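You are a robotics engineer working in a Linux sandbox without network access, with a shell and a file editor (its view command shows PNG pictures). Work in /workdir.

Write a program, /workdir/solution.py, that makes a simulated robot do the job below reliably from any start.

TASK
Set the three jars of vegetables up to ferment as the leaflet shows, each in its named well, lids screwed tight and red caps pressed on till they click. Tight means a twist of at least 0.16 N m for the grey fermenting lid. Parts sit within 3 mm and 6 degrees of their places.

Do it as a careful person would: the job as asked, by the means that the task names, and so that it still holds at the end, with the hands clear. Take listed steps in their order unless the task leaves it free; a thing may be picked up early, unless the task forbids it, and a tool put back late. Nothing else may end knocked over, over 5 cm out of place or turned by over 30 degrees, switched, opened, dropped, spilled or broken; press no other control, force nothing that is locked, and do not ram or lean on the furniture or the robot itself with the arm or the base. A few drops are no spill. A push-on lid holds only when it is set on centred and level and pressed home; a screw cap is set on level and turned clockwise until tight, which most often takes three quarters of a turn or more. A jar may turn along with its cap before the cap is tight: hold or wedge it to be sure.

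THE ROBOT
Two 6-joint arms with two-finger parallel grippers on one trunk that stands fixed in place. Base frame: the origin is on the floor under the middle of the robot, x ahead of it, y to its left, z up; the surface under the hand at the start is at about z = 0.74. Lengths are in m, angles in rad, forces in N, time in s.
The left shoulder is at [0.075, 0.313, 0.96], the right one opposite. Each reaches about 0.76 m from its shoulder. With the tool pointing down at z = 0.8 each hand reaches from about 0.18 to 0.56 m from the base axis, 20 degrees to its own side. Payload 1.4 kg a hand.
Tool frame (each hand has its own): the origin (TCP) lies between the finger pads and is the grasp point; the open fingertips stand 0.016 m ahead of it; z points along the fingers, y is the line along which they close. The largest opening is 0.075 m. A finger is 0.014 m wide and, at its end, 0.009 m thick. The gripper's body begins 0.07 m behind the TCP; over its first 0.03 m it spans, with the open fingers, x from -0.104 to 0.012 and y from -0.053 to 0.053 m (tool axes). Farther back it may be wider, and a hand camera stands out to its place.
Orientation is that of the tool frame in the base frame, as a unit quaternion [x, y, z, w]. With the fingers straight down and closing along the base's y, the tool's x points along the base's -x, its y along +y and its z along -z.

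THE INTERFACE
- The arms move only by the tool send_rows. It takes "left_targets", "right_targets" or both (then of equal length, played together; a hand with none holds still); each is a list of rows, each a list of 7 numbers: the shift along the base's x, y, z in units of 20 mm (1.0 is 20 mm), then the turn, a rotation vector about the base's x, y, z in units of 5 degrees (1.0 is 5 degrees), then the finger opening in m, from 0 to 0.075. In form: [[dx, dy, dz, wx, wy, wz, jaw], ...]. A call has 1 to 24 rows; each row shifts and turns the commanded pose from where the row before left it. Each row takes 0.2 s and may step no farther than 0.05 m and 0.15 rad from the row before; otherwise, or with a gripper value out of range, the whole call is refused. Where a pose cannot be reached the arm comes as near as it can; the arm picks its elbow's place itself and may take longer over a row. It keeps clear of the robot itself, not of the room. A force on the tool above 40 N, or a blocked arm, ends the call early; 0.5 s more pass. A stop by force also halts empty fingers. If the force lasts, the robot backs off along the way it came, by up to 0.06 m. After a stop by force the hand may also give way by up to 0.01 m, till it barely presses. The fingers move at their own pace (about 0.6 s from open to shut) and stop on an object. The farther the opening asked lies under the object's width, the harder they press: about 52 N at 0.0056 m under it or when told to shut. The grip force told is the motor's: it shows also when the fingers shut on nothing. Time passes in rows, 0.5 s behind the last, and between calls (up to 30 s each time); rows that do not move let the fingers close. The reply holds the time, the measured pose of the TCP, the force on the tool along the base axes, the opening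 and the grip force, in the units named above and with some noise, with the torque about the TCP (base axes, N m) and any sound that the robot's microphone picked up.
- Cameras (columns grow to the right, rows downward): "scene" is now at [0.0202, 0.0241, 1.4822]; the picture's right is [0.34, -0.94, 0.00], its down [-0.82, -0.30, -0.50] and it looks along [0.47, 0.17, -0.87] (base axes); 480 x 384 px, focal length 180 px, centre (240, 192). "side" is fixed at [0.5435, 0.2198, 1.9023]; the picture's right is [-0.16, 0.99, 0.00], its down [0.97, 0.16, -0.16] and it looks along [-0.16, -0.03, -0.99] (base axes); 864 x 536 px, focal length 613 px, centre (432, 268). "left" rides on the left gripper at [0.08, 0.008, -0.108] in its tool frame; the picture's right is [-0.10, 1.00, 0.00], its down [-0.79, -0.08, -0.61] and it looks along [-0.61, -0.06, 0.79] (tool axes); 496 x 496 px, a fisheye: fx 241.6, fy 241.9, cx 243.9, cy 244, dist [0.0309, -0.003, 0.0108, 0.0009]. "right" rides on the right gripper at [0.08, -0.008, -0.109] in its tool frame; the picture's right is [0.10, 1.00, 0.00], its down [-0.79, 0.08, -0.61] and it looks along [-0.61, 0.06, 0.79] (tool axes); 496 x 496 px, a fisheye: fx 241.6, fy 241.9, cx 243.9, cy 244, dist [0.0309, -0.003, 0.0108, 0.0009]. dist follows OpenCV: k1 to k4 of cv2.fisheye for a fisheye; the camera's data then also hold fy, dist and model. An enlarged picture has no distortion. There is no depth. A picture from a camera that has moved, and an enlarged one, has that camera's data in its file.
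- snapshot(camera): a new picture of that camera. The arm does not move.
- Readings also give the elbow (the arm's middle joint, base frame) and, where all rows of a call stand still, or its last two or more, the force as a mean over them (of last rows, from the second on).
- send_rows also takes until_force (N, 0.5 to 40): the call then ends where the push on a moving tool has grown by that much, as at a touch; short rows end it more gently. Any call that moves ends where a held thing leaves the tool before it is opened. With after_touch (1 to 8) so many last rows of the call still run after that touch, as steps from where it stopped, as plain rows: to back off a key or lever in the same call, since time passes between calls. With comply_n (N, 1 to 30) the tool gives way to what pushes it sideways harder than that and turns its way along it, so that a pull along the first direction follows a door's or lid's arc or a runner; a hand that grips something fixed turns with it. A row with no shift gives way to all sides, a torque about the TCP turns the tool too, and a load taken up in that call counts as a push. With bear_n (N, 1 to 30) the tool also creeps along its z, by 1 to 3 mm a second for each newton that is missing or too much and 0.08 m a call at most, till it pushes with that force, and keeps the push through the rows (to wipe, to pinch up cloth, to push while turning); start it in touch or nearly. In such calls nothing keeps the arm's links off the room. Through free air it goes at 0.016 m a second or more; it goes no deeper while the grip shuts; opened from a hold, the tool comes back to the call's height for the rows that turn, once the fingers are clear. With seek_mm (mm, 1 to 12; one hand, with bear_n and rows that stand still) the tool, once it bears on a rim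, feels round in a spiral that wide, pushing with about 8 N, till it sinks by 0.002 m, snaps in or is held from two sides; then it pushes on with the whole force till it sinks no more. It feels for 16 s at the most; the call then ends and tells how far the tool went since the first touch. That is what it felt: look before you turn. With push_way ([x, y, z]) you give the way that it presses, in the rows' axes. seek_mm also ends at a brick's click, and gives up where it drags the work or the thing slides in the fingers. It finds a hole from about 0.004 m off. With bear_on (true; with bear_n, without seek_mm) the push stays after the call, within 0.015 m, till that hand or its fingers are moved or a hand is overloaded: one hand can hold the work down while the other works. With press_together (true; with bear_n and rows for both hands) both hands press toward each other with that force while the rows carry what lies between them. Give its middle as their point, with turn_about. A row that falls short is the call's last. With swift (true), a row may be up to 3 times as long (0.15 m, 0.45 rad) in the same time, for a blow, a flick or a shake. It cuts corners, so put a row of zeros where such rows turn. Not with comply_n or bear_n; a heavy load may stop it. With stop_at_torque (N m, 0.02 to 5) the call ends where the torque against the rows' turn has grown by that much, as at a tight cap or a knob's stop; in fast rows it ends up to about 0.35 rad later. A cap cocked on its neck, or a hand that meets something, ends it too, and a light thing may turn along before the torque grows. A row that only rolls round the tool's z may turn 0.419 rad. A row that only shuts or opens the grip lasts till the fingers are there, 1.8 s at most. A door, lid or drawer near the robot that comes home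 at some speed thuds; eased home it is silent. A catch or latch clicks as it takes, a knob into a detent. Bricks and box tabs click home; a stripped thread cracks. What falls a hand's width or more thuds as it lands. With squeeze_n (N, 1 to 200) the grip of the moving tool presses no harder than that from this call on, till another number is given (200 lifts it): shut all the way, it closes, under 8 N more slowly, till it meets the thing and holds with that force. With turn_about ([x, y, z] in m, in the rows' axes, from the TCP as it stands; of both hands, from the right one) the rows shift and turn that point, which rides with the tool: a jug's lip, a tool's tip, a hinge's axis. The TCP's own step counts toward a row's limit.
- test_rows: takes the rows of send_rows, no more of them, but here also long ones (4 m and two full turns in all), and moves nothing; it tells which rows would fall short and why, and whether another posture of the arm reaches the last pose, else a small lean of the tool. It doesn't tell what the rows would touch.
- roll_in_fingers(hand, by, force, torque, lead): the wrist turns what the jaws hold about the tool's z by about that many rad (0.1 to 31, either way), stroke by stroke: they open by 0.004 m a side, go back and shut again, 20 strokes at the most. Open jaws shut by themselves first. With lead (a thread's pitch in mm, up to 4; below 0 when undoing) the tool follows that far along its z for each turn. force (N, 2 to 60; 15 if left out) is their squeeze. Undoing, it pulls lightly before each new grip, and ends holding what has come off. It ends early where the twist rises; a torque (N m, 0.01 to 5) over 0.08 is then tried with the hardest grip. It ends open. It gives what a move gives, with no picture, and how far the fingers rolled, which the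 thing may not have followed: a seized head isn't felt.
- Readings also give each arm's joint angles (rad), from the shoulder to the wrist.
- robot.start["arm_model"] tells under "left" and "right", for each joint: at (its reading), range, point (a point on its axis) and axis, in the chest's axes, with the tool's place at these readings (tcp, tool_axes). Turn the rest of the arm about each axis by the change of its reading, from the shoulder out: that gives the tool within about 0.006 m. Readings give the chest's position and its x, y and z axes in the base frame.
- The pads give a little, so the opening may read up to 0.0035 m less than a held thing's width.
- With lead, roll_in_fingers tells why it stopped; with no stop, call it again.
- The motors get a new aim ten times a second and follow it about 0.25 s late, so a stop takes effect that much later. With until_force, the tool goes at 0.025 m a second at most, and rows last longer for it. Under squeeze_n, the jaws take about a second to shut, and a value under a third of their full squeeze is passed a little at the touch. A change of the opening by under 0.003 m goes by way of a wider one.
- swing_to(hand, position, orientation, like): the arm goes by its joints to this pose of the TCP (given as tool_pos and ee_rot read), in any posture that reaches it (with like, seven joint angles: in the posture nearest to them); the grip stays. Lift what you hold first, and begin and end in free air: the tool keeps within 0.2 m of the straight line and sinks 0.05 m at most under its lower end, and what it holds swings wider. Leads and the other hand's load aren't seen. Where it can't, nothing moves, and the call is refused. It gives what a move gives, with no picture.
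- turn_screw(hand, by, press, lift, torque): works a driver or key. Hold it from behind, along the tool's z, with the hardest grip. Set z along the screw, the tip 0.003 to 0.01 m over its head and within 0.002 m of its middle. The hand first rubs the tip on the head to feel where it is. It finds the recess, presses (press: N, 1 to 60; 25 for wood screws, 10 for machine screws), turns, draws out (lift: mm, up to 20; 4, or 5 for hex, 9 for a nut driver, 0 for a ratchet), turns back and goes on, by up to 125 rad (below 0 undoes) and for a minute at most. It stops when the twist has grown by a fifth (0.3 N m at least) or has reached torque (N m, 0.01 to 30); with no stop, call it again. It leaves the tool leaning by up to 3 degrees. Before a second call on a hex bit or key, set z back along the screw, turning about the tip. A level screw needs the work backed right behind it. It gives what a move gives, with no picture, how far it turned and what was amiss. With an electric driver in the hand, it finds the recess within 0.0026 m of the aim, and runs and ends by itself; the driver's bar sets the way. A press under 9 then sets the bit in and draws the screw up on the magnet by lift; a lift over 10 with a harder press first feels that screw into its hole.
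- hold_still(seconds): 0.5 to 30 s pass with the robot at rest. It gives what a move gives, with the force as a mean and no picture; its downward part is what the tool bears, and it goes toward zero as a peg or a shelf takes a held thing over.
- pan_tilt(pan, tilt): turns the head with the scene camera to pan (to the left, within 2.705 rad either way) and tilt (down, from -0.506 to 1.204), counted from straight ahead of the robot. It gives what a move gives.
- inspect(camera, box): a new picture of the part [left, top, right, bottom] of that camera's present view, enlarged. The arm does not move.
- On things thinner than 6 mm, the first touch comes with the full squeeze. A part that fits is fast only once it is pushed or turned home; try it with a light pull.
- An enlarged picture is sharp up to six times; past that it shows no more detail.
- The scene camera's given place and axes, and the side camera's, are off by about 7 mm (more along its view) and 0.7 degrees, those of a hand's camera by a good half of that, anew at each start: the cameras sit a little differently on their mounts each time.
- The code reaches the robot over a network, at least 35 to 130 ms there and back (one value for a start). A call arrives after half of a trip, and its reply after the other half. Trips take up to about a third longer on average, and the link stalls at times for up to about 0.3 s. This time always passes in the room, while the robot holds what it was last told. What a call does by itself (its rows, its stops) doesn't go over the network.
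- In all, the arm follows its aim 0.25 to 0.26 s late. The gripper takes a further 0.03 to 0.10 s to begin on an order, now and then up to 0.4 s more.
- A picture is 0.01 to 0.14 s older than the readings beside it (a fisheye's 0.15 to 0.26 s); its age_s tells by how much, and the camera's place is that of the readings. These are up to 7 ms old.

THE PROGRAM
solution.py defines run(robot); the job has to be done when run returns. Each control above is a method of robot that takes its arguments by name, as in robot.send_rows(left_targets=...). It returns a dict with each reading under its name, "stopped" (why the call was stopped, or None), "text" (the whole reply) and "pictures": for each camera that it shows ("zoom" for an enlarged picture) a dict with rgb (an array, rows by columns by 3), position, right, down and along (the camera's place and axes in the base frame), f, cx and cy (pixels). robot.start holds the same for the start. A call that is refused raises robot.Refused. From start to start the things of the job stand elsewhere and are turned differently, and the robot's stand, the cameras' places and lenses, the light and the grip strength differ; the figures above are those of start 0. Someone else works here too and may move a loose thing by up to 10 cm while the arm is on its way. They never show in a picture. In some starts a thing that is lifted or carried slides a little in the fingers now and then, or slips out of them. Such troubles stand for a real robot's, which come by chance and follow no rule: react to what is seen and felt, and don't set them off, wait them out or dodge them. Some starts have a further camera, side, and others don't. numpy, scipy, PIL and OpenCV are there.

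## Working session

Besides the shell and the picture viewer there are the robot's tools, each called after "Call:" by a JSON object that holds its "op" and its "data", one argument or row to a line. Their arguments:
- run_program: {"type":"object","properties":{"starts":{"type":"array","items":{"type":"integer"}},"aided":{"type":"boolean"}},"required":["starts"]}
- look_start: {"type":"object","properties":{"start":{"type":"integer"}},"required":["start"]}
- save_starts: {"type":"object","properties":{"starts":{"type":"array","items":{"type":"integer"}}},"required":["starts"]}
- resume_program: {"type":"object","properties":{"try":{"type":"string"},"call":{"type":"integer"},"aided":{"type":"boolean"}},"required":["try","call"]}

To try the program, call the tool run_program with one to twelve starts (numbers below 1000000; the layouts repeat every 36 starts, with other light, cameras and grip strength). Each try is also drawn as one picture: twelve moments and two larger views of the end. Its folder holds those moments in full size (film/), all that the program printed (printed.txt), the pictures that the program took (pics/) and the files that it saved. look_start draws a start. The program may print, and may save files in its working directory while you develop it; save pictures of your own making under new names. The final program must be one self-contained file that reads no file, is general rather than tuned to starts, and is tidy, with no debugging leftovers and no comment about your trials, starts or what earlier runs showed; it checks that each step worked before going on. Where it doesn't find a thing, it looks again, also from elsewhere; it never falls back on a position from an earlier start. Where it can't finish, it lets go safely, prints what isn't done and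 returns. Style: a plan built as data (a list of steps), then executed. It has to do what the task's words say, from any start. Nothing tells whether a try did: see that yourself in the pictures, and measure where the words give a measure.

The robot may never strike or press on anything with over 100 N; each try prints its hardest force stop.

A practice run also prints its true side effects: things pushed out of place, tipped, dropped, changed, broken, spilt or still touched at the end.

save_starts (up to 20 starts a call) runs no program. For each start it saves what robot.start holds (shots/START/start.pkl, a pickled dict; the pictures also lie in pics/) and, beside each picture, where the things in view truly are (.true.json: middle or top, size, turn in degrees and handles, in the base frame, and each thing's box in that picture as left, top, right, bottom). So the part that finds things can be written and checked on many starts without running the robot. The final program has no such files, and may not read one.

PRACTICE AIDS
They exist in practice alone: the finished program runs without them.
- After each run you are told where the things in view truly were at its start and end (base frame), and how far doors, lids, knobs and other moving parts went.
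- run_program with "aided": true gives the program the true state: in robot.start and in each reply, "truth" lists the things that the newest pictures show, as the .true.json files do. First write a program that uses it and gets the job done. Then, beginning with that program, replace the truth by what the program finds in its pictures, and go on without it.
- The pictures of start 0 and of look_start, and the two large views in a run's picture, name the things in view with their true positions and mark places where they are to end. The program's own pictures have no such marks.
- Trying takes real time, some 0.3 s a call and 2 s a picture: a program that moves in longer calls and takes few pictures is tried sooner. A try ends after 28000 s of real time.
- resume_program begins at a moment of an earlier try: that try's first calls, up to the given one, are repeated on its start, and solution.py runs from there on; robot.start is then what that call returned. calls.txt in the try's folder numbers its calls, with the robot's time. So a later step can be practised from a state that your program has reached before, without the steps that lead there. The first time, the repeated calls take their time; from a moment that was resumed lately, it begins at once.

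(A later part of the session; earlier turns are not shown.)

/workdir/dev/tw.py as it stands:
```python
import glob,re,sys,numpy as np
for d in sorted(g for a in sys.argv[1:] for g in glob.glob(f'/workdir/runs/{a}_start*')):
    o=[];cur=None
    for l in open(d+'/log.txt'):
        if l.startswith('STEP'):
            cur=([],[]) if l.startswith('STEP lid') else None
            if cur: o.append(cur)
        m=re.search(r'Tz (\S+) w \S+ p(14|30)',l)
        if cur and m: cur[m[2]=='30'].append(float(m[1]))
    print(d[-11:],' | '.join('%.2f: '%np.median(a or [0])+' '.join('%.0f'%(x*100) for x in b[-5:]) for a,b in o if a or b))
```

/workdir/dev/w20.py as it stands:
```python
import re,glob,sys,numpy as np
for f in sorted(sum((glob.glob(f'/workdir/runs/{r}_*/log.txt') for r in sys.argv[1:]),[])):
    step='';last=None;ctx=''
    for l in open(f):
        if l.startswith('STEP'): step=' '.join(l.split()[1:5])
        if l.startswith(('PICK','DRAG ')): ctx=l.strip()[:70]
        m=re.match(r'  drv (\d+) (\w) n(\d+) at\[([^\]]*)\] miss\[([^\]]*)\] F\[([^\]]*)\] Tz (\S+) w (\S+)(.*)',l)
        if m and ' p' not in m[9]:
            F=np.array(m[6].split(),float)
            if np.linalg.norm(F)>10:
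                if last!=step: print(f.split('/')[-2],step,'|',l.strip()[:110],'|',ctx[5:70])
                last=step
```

Call:
{"op": "run_program", "data": {
  "starts": [419,420,421,422,423,424,426,427,428,429,430,431]
}}

```text
start 419: the program ran to its end; ended at 1000 s after 593 calls; force stops 0; side effects: none; picture: runs/043_start419/film.png
truly, at the start (base frame, m): fermenting jar stand middle [0.33, 0.284, 0.754], turned -85.0 degrees; kraut jar middle [0.372, 0.722, 0.792], turned 113.0 degrees; stoneware weight middle [0.337, 0.525, 0.755], turned 137.0 degrees; clear airlock middle [0.449, 0.053, 0.774], turned 96.0 degrees; yellow airlock float middle [0.484, -0.261, 0.755], turned -28.0 degrees; beet jar middle [0.537, 0.482, 0.792], turned 8.0 degrees; stoneware weight middle [0.536, 0.598, 0.755], turned -112.0 degrees; clear airlock middle [0.365, 0.091, 0.774], turned 84.0 degrees; yellow airlock float middle [0.64, 0.012, 0.755], turned 113.0 degrees; carrot jar middle [0.452, 0.603, 0.792], turned 112.0 degrees; stoneware weight middle [0.327, 0.631, 0.755], turned -90.0 degrees; clear airlock middle [0.419, -0.186, 0.774], turned -11.0 degrees; yellow airlock float middle [0.468, -0.037, 0.755], turned -16.0 degrees; grey fermenting lid middle [0.445, 0.507, 0.754], turned 83.0 degrees; red airlock cap middle [0.407, -0.014, 0.746], turned -92.0 degrees; grey fermenting lid middle [0.483, 0.294, 0.754], turned 127.0 degrees
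truly, at the end (base frame, m): fermenting jar stand middle [0.33, 0.284, 0.754], turned -85.0 degrees; kraut jar middle [0.32, 0.384, 0.802], turned 48.0 degrees; stoneware weight middle [0.321, 0.383, 0.837], turned 89.0 degrees; clear airlock middle [0.329, 0.285, 0.889], turned 126.0 degrees; yellow airlock float middle [0.331, 0.284, 0.895], turned 50.0 degrees; beet jar middle [0.33, 0.285, 0.802], turned -43.0 degrees; stoneware weight middle [0.337, 0.186, 0.837], turned 162.0 degrees; clear airlock middle [0.32, 0.383, 0.889], turned 137.0 degrees; yellow airlock float middle [0.338, 0.184, 0.895], turned 138.0 degrees; carrot jar middle [0.338, 0.186, 0.802], turned 23.0 degrees; stoneware weight middle [0.329, 0.287, 0.837], turned -171.0 degrees; clear airlock middle [0.337, 0.186, 0.889], turned 20.0 degrees; yellow airlock float middle [0.321, 0.384, 0.895], turned 43.0 degrees; grey fermenting lid middle [0.33, 0.285, 0.856], turned 26.0 degrees; red airlock cap middle [0.32, 0.383, 0.92], turned -32.0 degrees; grey fermenting lid middle [0.338, 0.186, 0.856], turned 93.0 degrees
undone 0

start 420: the program ran to its end; ended at 1034 s after 611 calls; force stops 0; side effects: none; picture: runs/043_start420/film.png
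truly, at the start (base frame, m): fermenting jar stand middle [0.415, 0.081, 0.754], turned -99.0 degrees; kraut jar middle [0.441, 0.462, 0.792], turned -90.0 degrees; stoneware weight middle [0.52, 0.363, 0.755], turned -108.0 degrees; clear airlock middle [0.696, -0.158, 0.774], turned 143.0 degrees; yellow airlock float middle [0.483, -0.271, 0.755], turned -103.0 degrees; beet jar middle [0.428, 0.33, 0.792], turned 18.0 degrees; stoneware weight middle [0.336, 0.377, 0.755], turned 76.0 degrees; clear airlock middle [0.509, -0.154, 0.774], turned 130.0 degrees; yellow airlock float middle [0.643, -0.152, 0.755], turned 26.0 degrees; carrot jar middle [0.647, 0.446, 0.792], turned -26.0 degrees; stoneware weight middle [0.417, 0.544, 0.755], turned -29.0 degrees; clear airlock middle [0.56, -0.383, 0.774], turned -5.0 degrees; yellow airlock float middle [0.671, -0.251, 0.755], turned 44.0 degrees; grey fermenting lid middle [0.572, 0.271, 0.754], turned 21.0 degrees; red airlock cap middle [0.441, -0.334, 0.746], turned -152.0 degrees; grey fermenting lid middle [0.574, 0.172, 0.754], turned 78.0 degrees
truly, at the end (base frame, m): fermenting jar stand middle [0.415, 0.082, 0.754], turned -99.0 degrees; kraut jar middle [0.433, 0.182, 0.802], turned -160.0 degrees; stoneware weight middle [0.432, 0.183, 0.837], turned -156.0 degrees; clear airlock middle [0.399, -0.016, 0.889], turned 172.0 degrees; yellow airlock float middle [0.415, 0.082, 0.895], turned -56.0 degrees; beet jar middle [0.416, 0.082, 0.802], turned -32.0 degrees; stoneware weight middle [0.417, 0.081, 0.837], turned 17.0 degrees; clear airlock middle [0.433, 0.182, 0.889], turned 147.0 degrees; yellow airlock float middle [0.432, 0.184, 0.895], turned 87.0 degrees; carrot jar middle [0.399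, -0.016, 0.802], turned -93.0 degrees; stoneware weight middle [0.399, -0.014, 0.837], turned -157.0 degrees; clear airlock middle [0.416, 0.082, 0.889], turned 52.0 degrees; yellow airlock float middle [0.399, -0.017, 0.895], turned 79.0 degrees; grey fermenting lid middle [0.433, 0.182, 0.856], turned -14.0 degrees; red airlock cap middle [0.399, -0.016, 0.92], turned -106.0 degrees; grey fermenting lid middle [0.416, 0.082, 0.856], turned 33.0 degrees
undone 0

start 421: the program ran to its end; ended at 1209 s after 684 calls; force stops 0; side effects: none; picture: runs/043_start421/film.png
truly, at the start (base frame, m): fermenting jar stand middle [0.343, 0.306, 0.754], turned -92.0 degrees; kraut jar middle [0.483, 0.794, 0.792], turned 114.0 degrees; stoneware weight middle [0.358, 0.51, 0.755], turned -157.0 degrees; clear airlock middle [0.467, 0.042, 0.774], turned 70.0 degrees; yellow airlock float middle [0.679, 0.04, 0.755], turned 140.0 degrees; beet jar middle [0.342, 0.703, 0.792], turned 166.0 degrees; stoneware weight middle [0.574, 0.732, 0.755], turned 132.0 degrees; clear airlock middle [0.669, -0.02, 0.774], turned -85.0 degrees; yellow airlock float middle [0.295, -0.114, 0.755], turned -7.0 degrees; carrot jar middle [0.571, 0.619, 0.792], turned -89.0 degrees; stoneware weight middle [0.374, 0.58, 0.755], turned 104.0 degrees; clear airlock middle [0.351, -0.056, 0.774], turned -80.0 degrees; yellow airlock float middle [0.42, -0.152, 0.755], turned 98.0 degrees; grey fermenting lid middle [0.467, 0.44, 0.754], turned -179.0 degrees; red airlock cap middle [0.325, 0.07, 0.746], turned -2.0 degrees; grey fermenting lid middle [0.533, 0.349, 0.754], turned -93.0 degrees
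truly, at the end (base frame, m): fermenting jar stand middle [0.343, 0.306, 0.754], turned -92.0 degrees; kraut jar middle [0.345, 0.405, 0.802], turned 89.0 degrees; clear airlock middle [0.345, 0.405, 0.889], turned 124.0 degrees; yellow airlock float middle [0.339, 0.207, 0.895], turned 155.0 degrees; beet jar middle [0.342, 0.305, 0.802], turned 86.0 degrees; stoneware weight middle [0.339, 0.209, 0.837], turned 19.0 degrees; clear airlock middle [0.338, 0.208, 0.889], turned -64.0 degrees; yellow airlock float middle [0.346, 0.404, 0.895], turned 74.0 degrees; carrot jar middle [0.338, 0.208, 0.802], turned 113.0 degrees; stoneware weight middle [0.344, 0.406, 0.837], turned 45.0 degrees; clear airlock middle [0.342, 0.306, 0.889], turned -28.0 degrees; yellow airlock float middle [0.343, 0.305, 0.895], turned 145.0 degrees; grey fermenting lid middle [0.338, 0.208, 0.856], turned 62.0 degrees; red airlock cap middle [0.342, 0.306, 0.92], turned 41.0 degrees; grey fermenting lid middle [0.345, 0.405, 0.856], turned -131.0 degrees; red airlock cap middle [0.338, 0.208, 0.92], turned 25.0 degrees
undone 0

start 422: the program ran to its end; ended at 1050 s after 605 calls; force stops 0; side effects: none; picture: runs/043_start422/film.png
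truly, at the start (base frame, m): fermenting jar stand middle [0.42, 0.065, 0.754], turned -90.0 degrees; kraut jar middle [0.576, 0.351, 0.792], turned -15.0 degrees; stoneware weight middle [0.326, 0.038, 0.755], turned 77.0 degrees; clear airlock middle [0.652, -0.237, 0.774], turned 29.0 degrees; yellow airlock float middle [0.331, -0.019, 0.755], turned -30.0 degrees; beet jar middle [0.506, 0.463, 0.792], turned -62.0 degrees; stoneware weight middle [0.326, 0.132, 0.755], turned -65.0 degrees; clear airlock middle [0.395, -0.327, 0.774], turned 171.0 degrees; yellow airlock float middle [0.502, -0.426, 0.755], turned 136.0 degrees; carrot jar middle [0.351, 0.36, 0.792], turned -94.0 degrees; stoneware weight middle [0.369, 0.493, 0.755], turned 87.0 degrees; clear airlock middle [0.51, -0.33, 0.774], turned 32.0 degrees; yellow airlock float middle [0.365, -0.152, 0.755], turned 12.0 degrees; grey fermenting lid middle [0.432, 0.361, 0.754], turned 87.0 degrees; red airlock cap middle [0.359, -0.258, 0.746], turned -73.0 degrees; grey fermenting lid middle [0.536, 0.09, 0.754], turned -102.0 degrees
truly, at the end (base frame, m): fermenting jar stand middle [0.42, 0.065, 0.754], turned -90.0 degrees; kraut jar middle [0.419, 0.167, 0.802], turned -68.0 degrees; stoneware weight middle [0.421, 0.066, 0.837], turned 109.0 degrees; clear airlock middle [0.419, -0.034, 0.889], turned 59.0 degrees; yellow airlock float middle [0.419, -0.033, 0.895], turned -129.0 degrees; beet jar middle [0.42, 0.066, 0.802], turned -143.0 degrees; stoneware weight middle [0.419, -0.034, 0.837], turned -158.0 degrees; clear airlock middle [0.42, 0.167, 0.889], turned -109.0 degrees; yellow airlock float middle [0.421, 0.066, 0.895], turned -163.0 degrees; carrot jar middle [0.419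, -0.034, 0.802], turned -174.0 degrees; stoneware weight middle [0.419, 0.168, 0.837], turned 7.0 degrees; clear airlock middle [0.42, 0.066, 0.889], turned 82.0 degrees; yellow airlock float middle [0.42, 0.167, 0.895], turned 48.0 degrees; grey fermenting lid middle [0.42, 0.066, 0.856], turned 18.0 degrees; red airlock cap middle [0.42, 0.167, 0.92], turned -18.0 degrees; grey fermenting lid middle [0.419, -0.034, 0.856], turned -103.0 degrees
undone 0

start 423: the program ran to its end; ended at 957 s after 537 calls; force stops 0; side effects: none; picture: runs/043_start423/film.png
truly, at the start (base frame, m): fermenting jar stand middle [0.37, 0.115, 0.754], turned -90.0 degrees; kraut jar middle [0.321, 0.517, 0.792], turned 124.0 degrees; stoneware weight middle [0.468, 0.209, 0.755], turned -162.0 degrees; clear airlock middle [0.386, -0.191, 0.774], turned -79.0 degrees; yellow airlock float middle [0.269, 0.052, 0.755], turned -67.0 degrees; beet jar middle [0.39, 0.379, 0.792], turned 114.0 degrees; stoneware weight middle [0.435, 0.461, 0.755], turned -93.0 degrees; clear airlock middle [0.318, -0.15, 0.774], turned 178.0 degrees; yellow airlock float middle [0.678, -0.172, 0.755], turned -84.0 degrees; carrot jar middle [0.445, 0.577, 0.792], turned -167.0 degrees; stoneware weight middle [0.299, 0.328, 0.755], turned 104.0 degrees; clear airlock middle [0.353, -0.258, 0.774], turned -97.0 degrees; yellow airlock float middle [0.6, -0.155, 0.755], turned -42.0 degrees; grey fermenting lid middle [0.516, 0.342, 0.754], turned -9.0 degrees; red airlock cap middle [0.424, -0.338, 0.746], turned -126.0 degrees; grey fermenting lid middle [0.5, 0.125, 0.754], turned -108.0 degrees
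truly, at the end (base frame, m): fermenting jar stand middle [0.37, 0.115, 0.754], turned -90.0 degrees; kraut jar middle [0.368, 0.215, 0.802], turned 44.0 degrees; stoneware weight middle [0.37, 0.017, 0.837], turned 159.0 degrees; clear airlock middle [0.371, 0.117, 0.889], turned -53.0 degrees; yellow airlock float middle [0.37, 0.214, 0.895], turned 13.0 degrees; beet jar middle [0.371, 0.116, 0.802], turned 46.0 degrees; stoneware weight middle [0.368, 0.216, 0.837], turned -159.0 degrees; clear airlock middle [0.368, 0.215, 0.889], turned -137.0 degrees; yellow airlock float middle [0.37, 0.016, 0.895], turned -43.0 degrees; carrot jar middle [0.369, 0.017, 0.802], turned 91.0 degrees; stoneware weight middle [0.37, 0.117, 0.837], turned 26.0 degrees; clear airlock middle [0.369, 0.016, 0.889], turned -60.0 degrees; yellow airlock float middle [0.372, 0.118, 0.895], turned -33.0 degrees; grey fermenting lid middle [0.368, 0.215, 0.856], turned -54.0 degrees; red airlock cap middle [0.369, 0.016, 0.92], turned -74.0 degrees; grey fermenting lid middle [0.371, 0.116, 0.856], turned -143.0 degrees
undone 0

start 424: the program ran to its end; ended at 1132 s after 641 calls; force stops 0; side effects: none; picture: runs/043_start424/film.png
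truly, at the start (base frame, m): fermenting jar stand middle [0.42, 0.215, 0.754], turned -90.0 degrees; kraut jar middle [0.46, 0.681, 0.792], turned -136.0 degrees; stoneware weight middle [0.469, 0.466, 0.755], turned -91.0 degrees; clear airlock middle [0.673, -0.174, 0.774], turned 0.0 degrees; yellow airlock float middle [0.364, -0.309, 0.755], turned -171.0 degrees; beet jar middle [0.554, 0.458, 0.792], turned 157.0 degrees; stoneware weight middle [0.33, 0.226, 0.755], turned 109.0 degrees; clear airlock middle [0.412, -0.216, 0.774], turned -91.0 degrees; yellow airlock float middle [0.398, -0.092, 0.755], turned -12.0 degrees; carrot jar middle [0.659, 0.514, 0.792], turned -109.0 degrees; stoneware weight middle [0.334, 0.299, 0.755], turned 100.0 degrees; clear airlock middle [0.512, 0.029, 0.774], turned 137.0 degrees; yellow airlock float middle [0.521, 0.099, 0.755], turned 142.0 degrees; grey fermenting lid middle [0.353, 0.543, 0.754], turned 178.0 degrees; red airlock cap middle [0.427, -0.153, 0.746], turned -10.0 degrees; grey fermenting lid middle [0.546, 0.193, 0.754], turned 32.0 degrees
truly, at the end (base frame, m): fermenting jar stand middle [0.42, 0.215, 0.754], turned -90.0 degrees; kraut jar middle [0.419, 0.315, 0.802], turned 142.0 degrees; stoneware weight middle [0.418, 0.316, 0.837], turned -150.0 degrees; clear airlock middle [0.42, 0.116, 0.889], turned 53.0 degrees; yellow airlock float middle [0.42, 0.115, 0.895], turned -119.0 degrees; beet jar middle [0.419, 0.217, 0.802], turned 101.0 degrees; stoneware weight middle [0.418, 0.218, 0.837], turned -167.0 degrees; clear airlock middle [0.42, 0.217, 0.889], turned -25.0 degrees; yellow airlock float middle [0.419, 0.315, 0.895], turned 40.0 degrees; carrot jar middle [0.42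, 0.116, 0.802], turned -156.0 degrees; stoneware weight middle [0.421, 0.115, 0.837], turned 155.0 degrees; clear airlock middle [0.419, 0.315, 0.889], turned 164.0 degrees; yellow airlock float middle [0.421, 0.219, 0.895], turned 115.0 degrees; grey fermenting lid middle [0.419, 0.315, 0.856], turned 100.0 degrees; red airlock cap middle [0.419, 0.315, 0.92], turned 36.0 degrees; grey fermenting lid middle [0.42, 0.116, 0.856], turned 24.0 degrees
undone 0

start 426: the program ran to its end; ended at 1058 s after 608 calls; force stops 0; side effects: none; picture: runs/043_start426/film.png
truly, at the start (base frame, m): fermenting jar stand middle [0.355, 0.167, 0.754], turned -88.0 degrees; kraut jar middle [0.323, 0.391, 0.792], turned -71.0 degrees; stoneware weight middle [0.63, 0.47, 0.755], turned -114.0 degrees; clear airlock middle [0.384, -0.105, 0.774], turned 92.0 degrees; yellow airlock float middle [0.398, -0.205, 0.755], turned -40.0 degrees; beet jar middle [0.426, 0.399, 0.792], turned -106.0 degrees; stoneware weight middle [0.326, 0.568, 0.755], turned 129.0 degrees; clear airlock middle [0.521, 0.174, 0.774], turned -15.0 degrees; yellow airlock float middle [0.597, -0.195, 0.755], turned 155.0 degrees; carrot jar middle [0.521, 0.466, 0.792], turned -94.0 degrees; stoneware weight middle [0.51, 0.563, 0.755], turned -107.0 degrees; clear airlock middle [0.509, -0.293, 0.774], turned 83.0 degrees; yellow airlock float middle [0.562, 0.01, 0.755], turned 42.0 degrees; grey fermenting lid middle [0.516, 0.364, 0.754], turned 86.0 degrees; red airlock cap middle [0.443, -0.325, 0.746], turned 21.0 degrees; grey fermenting lid middle [0.512, 0.266, 0.754], turned 8.0 degrees
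truly, at the end (base frame, m): fermenting jar stand middle [0.354, 0.167, 0.754], turned -88.0 degrees; kraut jar middle [0.35, 0.268, 0.802], turned -119.0 degrees; stoneware weight middle [0.356, 0.069, 0.837], turned 143.0 degrees; clear airlock middle [0.353, 0.166, 0.889], turned 120.0 degrees; yellow airlock float middle [0.353, 0.166, 0.895], turned -7.0 degrees; beet jar middle [0.353, 0.166, 0.802], turned -168.0 degrees; stoneware weight middle [0.349, 0.269, 0.837], turned 54.0 degrees; clear airlock middle [0.35, 0.268, 0.889], turned -5.0 degrees; yellow airlock float middle [0.354, 0.066, 0.895], turned -169.0 degrees; carrot jar middle [0.356, 0.068, 0.802], turned 157.0 degrees; stoneware weight middle [0.352, 0.167, 0.837], turned 176.0 degrees; clear airlock middle [0.356, 0.068, 0.889], turned 132.0 degrees; yellow airlock float middle [0.349, 0.267, 0.895], turned 66.0 degrees; grey fermenting lid middle [0.35, 0.268, 0.856], turned 48.0 degrees; red airlock cap middle [0.356, 0.068, 0.92], turned 75.0 degrees; grey fermenting lid middle [0.356, 0.068, 0.856], turned -121.0 degrees
undone 0

start 427: the program ran to its end; ended at 1006 s after 569 calls; force stops 0; side effects: none; picture: runs/043_start427/film.png
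truly, at the start (base frame, m): fermenting jar stand middle [0.37, 0.115, 0.754], turned -90.0 degrees; kraut jar middle [0.534, 0.409, 0.792], turned -55.0 degrees; stoneware weight middle [0.336, 0.323, 0.755], turned 162.0 degrees; clear airlock middle [0.535, -0.024, 0.774], turned -61.0 degrees; yellow airlock float middle [0.279, -0.011, 0.755], turned 103.0 degrees; beet jar middle [0.436, 0.37, 0.792], turned 101.0 degrees; stoneware weight middle [0.34, 0.598, 0.755], turned 115.0 degrees; clear airlock middle [0.464, -0.178, 0.774], turned 126.0 degrees; yellow airlock float middle [0.351, -0.104, 0.755], turned 89.0 degrees; carrot jar middle [0.375, 0.46, 0.792], turned 107.0 degrees; stoneware weight middle [0.284, 0.199, 0.755], turned 64.0 degrees; clear airlock middle [0.338, -0.261, 0.774], turned 94.0 degrees; yellow airlock float middle [0.425, -0.089, 0.755], turned -135.0 degrees; grey fermenting lid middle [0.525, 0.127, 0.754], turned -38.0 degrees; red airlock cap middle [0.278, -0.2, 0.746], turned -12.0 degrees; grey fermenting lid middle [0.616, -0.186, 0.754], turned -21.0 degrees
truly, at the end (base frame, m): fermenting jar stand middle [0.37, 0.115, 0.754], turned -90.0 degrees; kraut jar middle [0.369, 0.216, 0.802], turned -135.0 degrees; stoneware weight middle [0.368, 0.217, 0.837], turned 91.0 degrees; clear airlock middle [0.369, 0.216, 0.889], turned -41.0 degrees; yellow airlock float middle [0.371, 0.114, 0.895], turned 140.0 degrees; beet jar middle [0.369, 0.115, 0.802], turned 22.0 degrees; stoneware weight middle [0.368, 0.115, 0.837], turned 2.0 degrees; clear airlock middle [0.369, 0.115, 0.889], turned 161.0 degrees; yellow airlock float middle [0.369, 0.216, 0.895], turned 128.0 degrees; carrot jar middle [0.371, 0.016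, 0.802], turned -5.0 degrees; stoneware weight middle [0.371, 0.017, 0.837], turned 107.0 degrees; clear airlock middle [0.372, 0.016, 0.889], turned 131.0 degrees; yellow airlock float middle [0.372, 0.018, 0.895], turned -120.0 degrees; grey fermenting lid middle [0.369, 0.216, 0.856], turned -85.0 degrees; red airlock cap middle [0.369, 0.216, 0.92], turned 40.0 degrees; grey fermenting lid middle [0.371, 0.016, 0.856], turned -61.0 degrees
undone 0

start 428: the program ran to its end; ended at 987 s after 578 calls; force stops 0; side effects: none; picture: runs/043_start428/film.png
truly, at the start (base frame, m): fermenting jar stand middle [0.345, 0.017, 0.754], turned 80.0 degrees; kraut jar middle [0.435, 0.427, 0.792], turned 142.0 degrees; stoneware weight middle [0.322, 0.265, 0.755], turned 1.0 degrees; clear airlock middle [0.455, -0.149, 0.774], turned 27.0 degrees; yellow airlock float middle [0.652, -0.31, 0.755], turned 0.0 degrees; beet jar middle [0.461, 0.303, 0.792], turned -27.0 degrees; stoneware weight middle [0.435, 0.562, 0.755], turned 164.0 degrees; clear airlock middle [0.389, -0.238, 0.774], turned -120.0 degrees; yellow airlock float middle [0.284, -0.435, 0.755], turned 52.0 degrees; carrot jar middle [0.316, 0.552, 0.792], turned -36.0 degrees; stoneware weight middle [0.294, 0.372, 0.755], turned -22.0 degrees; clear airlock middle [0.699, -0.226, 0.774], turned 169.0 degrees; yellow airlock float middle [0.312, -0.192, 0.755], turned -11.0 degrees; grey fermenting lid middle [0.473, 0.203, 0.754], turned 85.0 degrees; red airlock cap middle [0.339, -0.374, 0.746], turned 62.0 degrees; grey fermenting lid middle [0.485, 0.064, 0.754], turned 168.0 degrees
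truly, at the end (base frame, m): fermenting jar stand middle [0.345, 0.018, 0.754], turned 80.0 degrees; kraut jar middle [0.33, -0.08, 0.802], turned 41.0 degrees; stoneware weight middle [0.345, 0.018, 0.837], turned -86.0 degrees; clear airlock middle [0.345, 0.018, 0.889], turned 55.0 degrees; yellow airlock float middle [0.363, 0.119, 0.895], turned 55.0 degrees; beet jar middle [0.345, 0.018, 0.802], turned -123.0 degrees; stoneware weight middle [0.33, -0.078, 0.837], turned 44.0 degrees; clear airlock middle [0.329, -0.08, 0.889], turned -91.0 degrees; yellow airlock float middle [0.346, 0.018, 0.895], turned 152.0 degrees; carrot jar middle [0.364, 0.118, 0.802], turned -134.0 degrees; stoneware weight middle [0.363, 0.119, 0.837], turned -122.0 degrees; clear airlock middle [0.364, 0.118, 0.889], turned -158.0 degrees; yellow airlock float middle [0.33, -0.079, 0.895], turned 5.0 degrees; grey fermenting lid middle [0.345, 0.018, 0.856], turned 4.0 degrees; red airlock cap middle [0.329, -0.08, 0.92], turned 111.0 degrees; grey fermenting lid middle [0.364, 0.118, 0.856], turned 175.0 degrees
undone 0

start 429: the program ran to its end; ended at 1042 s after 608 calls; force stops 0; side effects: none; picture: runs/043_start429/film.png
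truly, at the start (base frame, m): fermenting jar stand middle [0.369, 0.099, 0.754], turned -91.0 degrees; kraut jar middle [0.441, 0.438, 0.792], turned 89.0 degrees; stoneware weight middle [0.418, 0.57, 0.755], turned 59.0 degrees; clear airlock middle [0.275, -0.003, 0.774], turned -165.0 degrees; yellow airlock float middle [0.374, -0.288, 0.755], turned -84.0 degrees; beet jar middle [0.319, 0.454, 0.792], turned -110.0 degrees; stoneware weight middle [0.473, 0.289, 0.755], turned 101.0 degrees; clear airlock middle [0.438, -0.231, 0.774], turned -39.0 degrees; yellow airlock float middle [0.623, -0.264, 0.755], turned 56.0 degrees; carrot jar middle [0.566, 0.364, 0.792], turned -78.0 degrees; stoneware weight middle [0.278, 0.288, 0.755], turned -157.0 degrees; clear airlock middle [0.703, -0.253, 0.774], turned -36.0 degrees; yellow airlock float middle [0.388, -0.11, 0.755], turned -95.0 degrees; grey fermenting lid middle [0.382, 0.319, 0.754], turned -55.0 degrees; red airlock cap middle [0.305, -0.106, 0.746], turned 157.0 degrees; grey fermenting lid middle [0.479, 0.111, 0.754], turned -109.0 degrees
truly, at the end (base frame, m): fermenting jar stand middle [0.369, 0.099, 0.754], turned -91.0 degrees; kraut jar middle [0.369, 0.199, 0.802], turned 27.0 degrees; stoneware weight middle [0.369, 0.1, 0.837], turned -37.0 degrees; clear airlock middle [0.369, 0.199, 0.889], turned -53.0 degrees; yellow airlock float middle [0.366, -0.001, 0.895], turned -41.0 degrees; beet jar middle [0.37, 0.1, 0.802], turned 160.0 degrees; stoneware weight middle [0.369, 0.2, 0.837], turned 61.0 degrees; clear airlock middle [0.37, 0.1, 0.889], turned -4.0 degrees; yellow airlock float middle [0.37, 0.099, 0.895], turned 97.0 degrees; carrot jar middle [0.366, -0.003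, 0.802], turned -156.0 degrees; stoneware weight middle [0.364, -0.003, 0.837], turned -179.0 degrees; clear airlock middle [0.366, -0.003, 0.889], turned 4.0 degrees; yellow airlock float middle [0.372, 0.199, 0.895], turned -68.0 degrees; grey fermenting lid middle [0.369, 0.199, 0.856], turned -100.0 degrees; red airlock cap middle [0.369, 0.199, 0.92], turned -162.0 degrees; grey fermenting lid middle [0.37, 0.1, 0.856], turned -99.0 degrees
undone 0

start 430: the program ran to its end; ended at 1143 s after 654 calls; force stops 0; side effects: none; picture: runs/043_start430/film.png
truly, at the start (base frame, m): fermenting jar stand middle [0.42, 0.215, 0.754], turned -90.0 degrees; kraut jar middle [0.46, 0.651, 0.792], turned -89.0 degrees; stoneware weight middle [0.32, 0.237, 0.755], turned -50.0 degrees; clear airlock middle [0.491, -0.284, 0.774], turned -74.0 degrees; yellow airlock float middle [0.449, -0.237, 0.755], turned -91.0 degrees; beet jar middle [0.527, 0.326, 0.792], turned -12.0 degrees; stoneware weight middle [0.633, 0.647, 0.755], turned 12.0 degrees; clear airlock middle [0.643, -0.054, 0.774], turned -10.0 degrees; yellow airlock float middle [0.329, 0.097, 0.755], turned 156.0 degrees; carrot jar middle [0.587, 0.527, 0.792], turned -148.0 degrees; stoneware weight middle [0.366, 0.472, 0.755], turned -167.0 degrees; clear airlock middle [0.716, -0.139, 0.774], turned 15.0 degrees; yellow airlock float middle [0.442, -0.045, 0.755], turned 107.0 degrees; grey fermenting lid middle [0.453, 0.553, 0.754], turned -171.0 degrees; red airlock cap middle [0.398, -0.124, 0.746], turned 52.0 degrees; grey fermenting lid middle [0.541, 0.191, 0.754], turned -158.0 degrees
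truly, at the end (base frame, m): fermenting jar stand middle [0.42, 0.215, 0.754], turned -90.0 degrees; kraut jar middle [0.418, 0.316, 0.802], turned -155.0 degrees; stoneware weight middle [0.419, 0.217, 0.837], turned 1.0 degrees; clear airlock middle [0.418, 0.315, 0.889], turned 23.0 degrees; yellow airlock float middle [0.418, 0.115, 0.895], turned -51.0 degrees; beet jar middle [0.419, 0.216, 0.802], turned -50.0 degrees; stoneware weight middle [0.417, 0.115, 0.837], turned -69.0 degrees; clear airlock middle [0.419, 0.217, 0.889], turned 36.0 degrees; yellow airlock float middle [0.421, 0.217, 0.895], turned -90.0 degrees; carrot jar middle [0.418, 0.116, 0.802], turned 121.0 degrees; stoneware weight middle [0.418, 0.316, 0.837], turned 139.0 degrees; clear airlock middle [0.418, 0.116, 0.889], turned 76.0 degrees; yellow airlock float middle [0.419, 0.315, 0.895], turned 152.0 degrees; grey fermenting lid middle [0.419, 0.216, 0.856], turned 124.0 degrees; red airlock cap middle [0.418, 0.315, 0.92], turned 106.0 degrees; grey fermenting lid middle [0.418, 0.116, 0.856], turned -169.0 degrees
undone 0

start 431: the program ran to its end; ended at 1138 s after 659 calls; force stops 0; side effects: none; picture: runs/043_start431/film.png
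truly, at the start (base frame, m): fermenting jar stand middle [0.472, 0.27, 0.754], turned 87.0 degrees; kraut jar middle [0.526, 0.593, 0.792], turned -114.0 degrees; stoneware weight middle [0.352, 0.357, 0.755], turned 97.0 degrees; clear airlock middle [0.704, -0.111, 0.774], turned -40.0 degrees; yellow airlock float middle [0.732, -0.034, 0.755], turned 150.0 degrees; beet jar middle [0.64, 0.582, 0.792], turned 3.0 degrees; stoneware weight middle [0.371, 0.681, 0.755], turned 12.0 degrees; clear airlock middle [0.35, -0.074, 0.774], turned 177.0 degrees; yellow airlock float middle [0.494, -0.196, 0.755], turned 175.0 degrees; carrot jar middle [0.345, 0.577, 0.792], turned 69.0 degrees; stoneware weight middle [0.433, 0.542, 0.755], turned -170.0 degrees; clear airlock middle [0.439, -0.126, 0.774], turned 32.0 degrees; yellow airlock float middle [0.56, 0.065, 0.755], turned 65.0 degrees; grey fermenting lid middle [0.586, 0.302, 0.754], turned -65.0 degrees; red airlock cap middle [0.364, 0.029, 0.746], turned 86.0 degrees; grey fermenting lid middle [0.587, 0.192, 0.754], turned -61.0 degrees
truly, at the end (base frame, m): fermenting jar stand middle [0.472, 0.27, 0.754], turned 87.0 degrees; kraut jar middle [0.466, 0.171, 0.802], turned 171.0 degrees; stoneware weight middle [0.472, 0.272, 0.837], turned 36.0 degrees; clear airlock middle [0.476, 0.369, 0.889], turned 16.0 degrees; yellow airlock float middle [0.466, 0.171, 0.895], turned 109.0 degrees; beet jar middle [0.472, 0.271, 0.802], turned -74.0 degrees; stoneware weight middle [0.466, 0.173, 0.837], turned -83.0 degrees; clear airlock middle [0.466, 0.172, 0.889], turned -149.0 degrees; yellow airlock float middle [0.477, 0.37, 0.895], turned -115.0 degrees; carrot jar middle [0.476, 0.369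, 0.802], turned -13.0 degrees; stoneware weight middle [0.474, 0.37, 0.837], turned 120.0 degrees; clear airlock middle [0.472, 0.271, 0.889], turned 77.0 degrees; yellow airlock float middle [0.473, 0.272, 0.895], turned 79.0 degrees; grey fermenting lid middle [0.472, 0.271, 0.856], turned -159.0 degrees; red airlock cap middle [0.466, 0.172, 0.92], turned 110.0 degrees; grey fermenting lid middle [0.476, 0.369, 0.856], turned -132.0 degrees
undone 0
```

```bash
cd /workdir/dev; python sm.py 043 | cut -c1-220; python tw.py 043 | cut -c1-200 | tail -40; python w20.py 043 | cut -c1-200 | tail -30
```

```text
== 043_start419
      LOSE weight [527.3 590.7 754.5]
   weight carrot  try 0 call 144 | Moved('the weight is not where it was') at ['fit:2431', 'fetch:2423', 'pick:2171', 'reach_for:2160', 'check_loose:2080']
   weight carrot  try 1 call 149 | Moved('the weight does not rest as it seemed to') at ['fit:2431', 'fetch:2425', 'relocate:2195', 'hand_over:2270', 'pick:2171', 'reach_for:2160', 'check_loose:2074']
   END beet float est[1.5 -1.4 0.3]
   UNDONE [] calls 593 cpu 141 wall 1157
== 043_start420
      LOSE lid [573.5 166.3 753.8]
   lid beet  try 0 call 210 | Moved('the lid is not where it was') at ['fit:2431', 'fetch:2423', 'pick:2171', 'reach_for:2160', 'check_loose:2080']
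   END kraut jar est[1.6 1.8 0.8]
   UNDONE [] calls 611 cpu 166 wall 1232
== 043_start421
   jar kraut  try 0 call 14 | Hindered('the left arm does not reach') at ['fit:2431', 'fetch:2423', 'pick:2171', 'reach_for:2163', 'settle:1418', 'glide:1399', 'line_to:1394']
      LOSE float [405.9 -167.3 754.9]
   float beet  try 0 call 491 | Moved('the float is not where it was') at ['fit:2431', 'fetch:2423', 'pick:2171', 'reach_for:2160', 'check_loose:2080']
   UNDONE [] calls 684 cpu 170 wall 1332
== 043_start422
   UNDONE [] calls 605 cpu 148 wall 1206
== 043_start423
   UNDONE [] calls 537 cpu 136 wall 1122
== 043_start424
      LOSE jar [555.7 462.3 792.4]
   jar beet  try 0 call 44 | Moved('the jar is not where it was') at ['fit:2431', 'fetch:2423', 'pick:2171', 'reach_for:2160', 'check_loose:2080']
   END beet jar est[-0.6 2.2 0.7]
   UNDONE [] calls 641 cpu 174 wall 1269
== 043_start426
   float carrot  try 0 call 475 | Moved('the float sits 2.8 mm aside, 0.2 mm high and leans 1 degrees') at ['fit:2452', 'check_seat:2141']
   END carrot float est[-1.5 -1.9 0.4]
   UNDONE [] calls 608 cpu 143 wall 1211
== 043_start427
   END beet float est[2.0 -0.9 0.2]
   END carrot jar est[1.8 1.3 0.8]
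   UNDONE [] calls 569 cpu 140 wall 1150
== 043_start428
   END kraut jar est[1.3 1.9 0.7]
   END carrot jar est[2.3 1.9 0.9]
   UNDONE [] calls 578 cpu 140 wall 1155
== 043_start429
   UNDONE [] calls 608 cpu 143 wall 1181
== 043_start430
      LOSE jar [452.6 654.3 792.4]
   jar kraut  try 0 call 13 | Moved('the jar is not where it was') at ['fit:2431', 'fetch:2423', 'pick:2171', 'reach_for:2160', 'check_loose:2080']
   END beet float est[2.2 0.0 0.2]
   UNDONE [] calls 654 cpu 172 wall 1291
== 043_start431
   UNDONE [] calls 659 cpu 171 wall 1270
43_start419 0.06: 7 33 44 | 0.07: 6 35 32 | 0.06: 4 31 38
43_start420 0.10: 8 34 45 | 0.07: 19 51 | 0.06: 8 25 36 43
43_start421 0.06: 7 17 46 51 | 0.08: 10 31 34 | 0.07: 10 26 47 49
43_start422 0.07: 6 30 37 | 0.07: 8 32 37 | 0.08: 9 34 48
43_start423 0.07: 7 36 47 | 0.04: 7 35 45 | 0.08: 6 37 37
43_start424 0.08: 10 29 32 58 | 0.06: 14 32 37 | 0.08: 10 34 35
43_start426 0.04: 4 32 44 | 0.04: 10 33 35 | 0.06: 8 26 37 39
43_start427 0.06: 8 33 29 37 | 0.07: 8 20 33 44 | 0.06: 5 26 39 43
43_start428 0.05: 8 35 39 | 0.09: 8 29 35 38 | 0.07: 5 32 39
43_start429 0.06: 7 26 52 | 0.07: 6 37 33 | 0.08: 7 36 45
43_start430 0.06: 7 36 45 | 0.06: 2 38 38 | 0.06: 9 32 43
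43_start431 0.05: 9 33 39 | 0.07: 7 30 45 42 | 0.05: 8 25 41 36
```

```bash
cd /workdir/dev; awk '/STEP weight for the carrot  try 0/,/STEP lid for the kraut/' ../runs/043_start419/log.txt | cut -c1-200 | head -40; awk '/STEP jar for the kraut  try 0/,/STEP jar for the beet/' ../runs/043_start421/log.txt | cut -c1-200 | head -50
```

```text
STEP weight for the carrot  try 0 call 144 cpu 39 wall 304
PICK weight left at[527.3 590.7 754.5] cost 0.52 tilt 25 short 0.0 place False
  drv 146 l n26 at[523.7 590.1 817.1] miss[-0.0 1.8 1.9] F[-4.3 -2.7 -0.5] Tz -0.01 w 33.3  
  look 147 wei:MISS 
  look 148 wei:MISS 
  RESTS 149 weight False now -65@0/0.03 |  true tilt None
  LOSE weight [527.3 590.7 754.5]
  FOUND weight [462.8 581.2 754.2] lean 127 [0.3 0.7 -0.6] share 0.47 None
TROUBLE Moved('the weight is not where it was') at ['fit:2431', 'fetch:2423', 'pick:2171', 'reach_for:2160', 'check_loose:2080']
PRINT weight for the carrot: the weight is not where it was
STEP weight for the carrot  try 1 call 149 cpu 41 wall 313
HANDOVER weight
  drv 151 l n25 at[86.4 609.6 1015.1] miss[-0.1 -1.1 -1.1] F[0.2 2.2 2.3] Tz -0.01 w 33.3  
  drv 153 r n27 at[321.1 42.6 967.3] miss[-0.9 0.5 -0.0] F[-0.7 0.6 0.3] Tz -0.01 w 74.9  
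  look 155 sta:0.82[-1.0 -0.6 -3.8] cap:0.97 cap:1.00 flo:1.00 lid:0.87 flo:0.99 jar:0.57 wel:0.77 air:0.69 air:0.83 
PICK weight left at[463.8 582.2 754.2] cost 3.09 tilt 140 short 0.0 place False
  drv 157 r n27 at[92.0 -612.2 1016.3] miss[-3.7 1.2 -1.4] F[0.5 -2.5 0.7] Tz -0.00 w 74.9  
  drv 159 l n27 at[461.4 574.3 820.7] miss[1.4 1.5 1.8] F[-0.5 0.0 0.6] Tz -0.02 w 54.3  
  look 160 lid:0.87 wei:0.65[-3.4 -2.0 -1.2] 
  look 161 wei:none 
  FOUND weight [463.8 580.5 754.2] lean 0 [0.0 -0.0 1.0] share 0.85 None
  RESTS 162 weight True now 63@127/0.50 | 65@127/0.51 90@180/0.59 200@0/0.86 true tilt None
TROUBLE Moved('the weight does not rest as it seemed to') at ['fit:2431', 'fetch:2425', 'relocate:2195', 'hand_over:2270', 'pick:2171', 'reach_for:2160', 'check_loose:2074']
PRINT weight for the carrot: the weight does not rest as it seemed to
STEP weight for the carrot  try 2 call 162 cpu 45 wall 339
PICK weight left at[463.8 580.5 754.2] cost 0.16 tilt 15 short 0.0 place False
  drv 163 l n9 at[460.2 578.1 812.4] miss[-1.3 -0.9 -2.5] F[-1.4 -0.3 -0.8] Tz -0.00 w 33.3  
  look 164 lid:0.95 wei:0.83 
  look 165 wei:0.77[0.0 -0.0 0.4] 
  RESTS 166 weight False now 172@0/0.77 | 44@127/0.42 84@180/0.56 179@0/0.80 true tilt None
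  drv 167 l n6 at[461.8 578.2 778.5] miss[0.1 -0.5 1.2] F[-0.6 0.1 2.0] Tz 0.01 w 33.3  
  look 168 wei:0.75[-0.2 -1.1 -1.0] 
  drv 169 l n2 at[462.8 579.8 775.5] miss[1.0 1.0 0.3] F[-3.0 -3.0 0.3] Tz -0.03 w 33.3  
  drv 170 l n1 at[461.3 578.5 774.5] miss[-0.4 -0.3 -0.8] F[1.4 2.0 -1.7] Tz -0.00 w 33.3  
  grip 171 (0.0,) -> 12.3 f 58.1 moved[1.0 0.4 0.7]
  drv 172 l n5 at[462.1 577.7 798.3] miss[-0.3 -1.1 -1.9] F[0.7 0.4 -1.3] Tz -0.03 w 12.3  
  drv 174 l n24 at[326.1 176.8 917.2] miss[-0.5 -2.4 1.5] F[2.0 -0.1 -0.5] Tz 0.04 w 12.3  
  look 175 sta:0.86 wei:0.88 wei:0.77 lid:0.85 cap:0.97 lid:0.78 cap:0.96 flo:0.92 cap:0.99 jar:0.64 jar:0.67 wel:0.90 wel:0.84 air:0.81 air:0.83 
  look 176 jar:0.85[-1.2 0.3 1.2] wei:0.79[0.3 -0.2 -0.3] 
  drv 177 l n6 at[326.5 180.0 894.7] miss[0.0 -0.4 0.4] F[-0.9 -0.2 0.9] Tz 0.04 w 12.3  
STEP jar for the kraut  try 0 call 14 cpu 20 wall 53
PICK jar left at[468.0 778.7 792.4] cost 0.89 tilt 40 short 0.0 place False
  drv 15 l n20 at[279.2 374.1 953.7] miss[0.4 -0.9 1.3] F[1.4 1.6 0.5] Tz -0.03 w 74.9  
  look 17 sta:0.93 wei:0.88 wei:0.92 lid:0.97 lid:0.94 cap:1.00 lid:0.80 wel:1.00 wel:0.99 wel:1.00 jar:0.87 
  drv 19 l n28 at[428.4 729.2 977.6] miss[-0.3 0.4 0.2] F[-4.0 -4.0 -1.5] Tz -0.03 w 74.9  
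  look 20 wei:0.86[2.1 2.3 -3.0] jar:0.75 jar:0.92 
  drv 21 l n13 at[416.4 718.3 762.3] miss[-68.2 -73.7 -206.3] F[-3.7 -4.6 1.8] Tz -0.03 w 74.9  
  look 22 jar:0.81 jar:0.82 
  look 23 jar:none 
TROUBLE Hindered('the left arm does not reach') at ['fit:2431', 'fetch:2423', 'pick:2171', 'reach_for:2163', 'settle:1418', 'glide:1399', 'line_to:1394']
PRINT jar for the kraut: the left arm does not reach
STEP jar for the kraut (recover) try 1 call 23 cpu 24 wall 91
  drv 25 l n46 at[89.9 617.5 1018.1] miss[1.5 -0.2 -0.9] F[-0.1 -1.0 -1.3] Tz 0.02 w 74.9  
  look 27 lea:0.86[0.4 -0.5 0.0] sta:0.99[-0.0 -0.0 0.0] rac:0.76[0.1 0.1 0.0] 
  look 33 sta:0.99 rac:0.97 cap:1.00 cap:1.00 cap:1.00 flo:1.00 flo:0.97 air:0.79 air:0.85 
  look 33 lea:0.95 sta:0.94 wel:1.00 wel:1.00 wel:1.00 cap:0.99 wei:0.94 wei:0.91 lid:0.94 lid:0.99 lid:0.97 
  look 33 sta:0.95 wel:0.99 jar:0.75 jar:0.95 jar:0.83 wei:0.93 wei:0.93 wei:0.89 lid:0.89 
  look 33 lea:0.64 rac:0.97 cap:0.93 cap:1.00 flo:1.00 air:0.81 air:0.83 
  look 33 lea:0.68 sta:0.99 rac:0.97 wel:0.96 lid:0.94 lid:0.99 lid:0.96 air:0.83 
  look 33 lea:0.99 jar:0.84 jar:0.94 jar:0.85 wei:0.86 lid:0.99 
  SURVEY missing []
STEP jar for the kraut  try 1 call 33 cpu 28 wall 121
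PICK jar left at[477.8 782.7 792.4] cost 2.33 tilt 65 short 0.0 place ('[275.0 610.0 740.0]', '[0.0 0.0 1.0]')
  drv 35 l n36 at[467.1 781.8 874.4] miss[-0.8 -0.3 0.7] F[-1.9 -3.9 0.3] Tz 0.06 w 74.9  
  look 36 wei:0.85[1.6 -3.2 2.1] jar:0.63 jar:0.73 
  look 37 jar:0.76[1.2 -0.2 0.0] 
  drv 38 l n2 at[467.1 780.2 871.2] miss[-0.4 -1.8 -2.5] F[3.2 4.5 -0.8] Tz -0.00 w 74.9  
  drv 39 l n8 at[466.9 782.8 808.6] miss[-0.7 1.0 -0.1] F[-2.2 -4.3 1.6] Tz 0.06 w 74.9  
  look 40 jar:0.71[0.6 1.7 0.5] 
  drv 41 l n1 at[467.7 781.9 807.0] miss[0.1 -0.2 0.4] F[-3.6 -5.2 0.8] Tz 0.06 w 74.9  
  grip 42 (0.0,) -> 57.2 f 57.5 moved[1.2 1.1 0.5]
  drv 43 l n4 at[466.9 779.5 823.5] miss[-2.1 -3.3 -9.1] F[0.7 0.7 -4.3] Tz 0.01 w 57.2  
  drv 46 l n55 at[269.2 601.4 822.8] miss[-1.8 -1.9 -5.5] F[0.7 -0.2 -0.8] Tz 0.03 w 57.0  
  look 47 wei:0.90[1.1 3.4 2.0] wei:0.70 wei:0.81 jar:0.70 jar:0.59 
  look 48 jar:0.70[-0.0 -0.1 0.1] 
  drv 49 l n6 at[267.9 600.2 809.8] miss[-1.2 -1.4 -2.4] F[-1.5 0.3 0.2] Tz -0.01 w 57.0  
  drv 50 l n1 at[269.2 601.2 808.8] miss[1.1 0.7 1.5] F[-1.9 -1.6 0.2] Tz 0.01 w 57.0 p0  foot 740.6 true []
  drv 51 l n1 at[270.2 602.2 808.7] miss[0.9 0.9 1.4] F[-1.7 -1.0 0.2] Tz 0.02 w 57.0 p0  foot 740.5 true []
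  grip 52 (0.075,) -> 74.8 f 0.1 moved[3.1 4.6 6.7]
  drv 53 l n16 at[277.9 613.0 896.2] miss[4.6 5.9 13.5] F[-0.1 0.6 -2.4] Tz -0.00 w 74.8  
  look 54 jar:0.79[-0.2 0.9 0.6] 
PICK jar left at[275.9 610.8 792.6] cost 0.01 tilt 15 short 0.0 place False
  drv 56 l n29 at[277.5 612.3 882.0] miss[2.8 3.1 2.0] F[-0.2 -0.3 -0.4] Tz 0.01 w 74.8  
  look 57 wei:0.95 wei:0.81 lid:0.94 jar:0.76 jar:0.89 jar:0.86 
  look 58 jar:0.87[-0.5 -0.8 0.5] 
  drv 59 l n3 at[274.1 609.2 879.9] miss[0.1 1.1 0.1] F[1.8 2.4 -0.5] Tz 0.01 w 74.8  
  drv 60 l n10 at[274.0 609.0 814.8] miss[-0.0 0.8 0.1] F[-0.5 -0.3 1.1] Tz 0.01 w 74.8  
  look 61 jar:0.84[0.3 -0.2 0.5] 
  drv 62 l n1 at[274.2 608.4 812.2] miss[0.2 0.2 -0.6] F[-0.2 -1.2 0.9] Tz -0.04 w 74.8  
  grip 63 (0.0,) -> 57.5 f 58.3 moved[0.5 -0.3 0.0]
```

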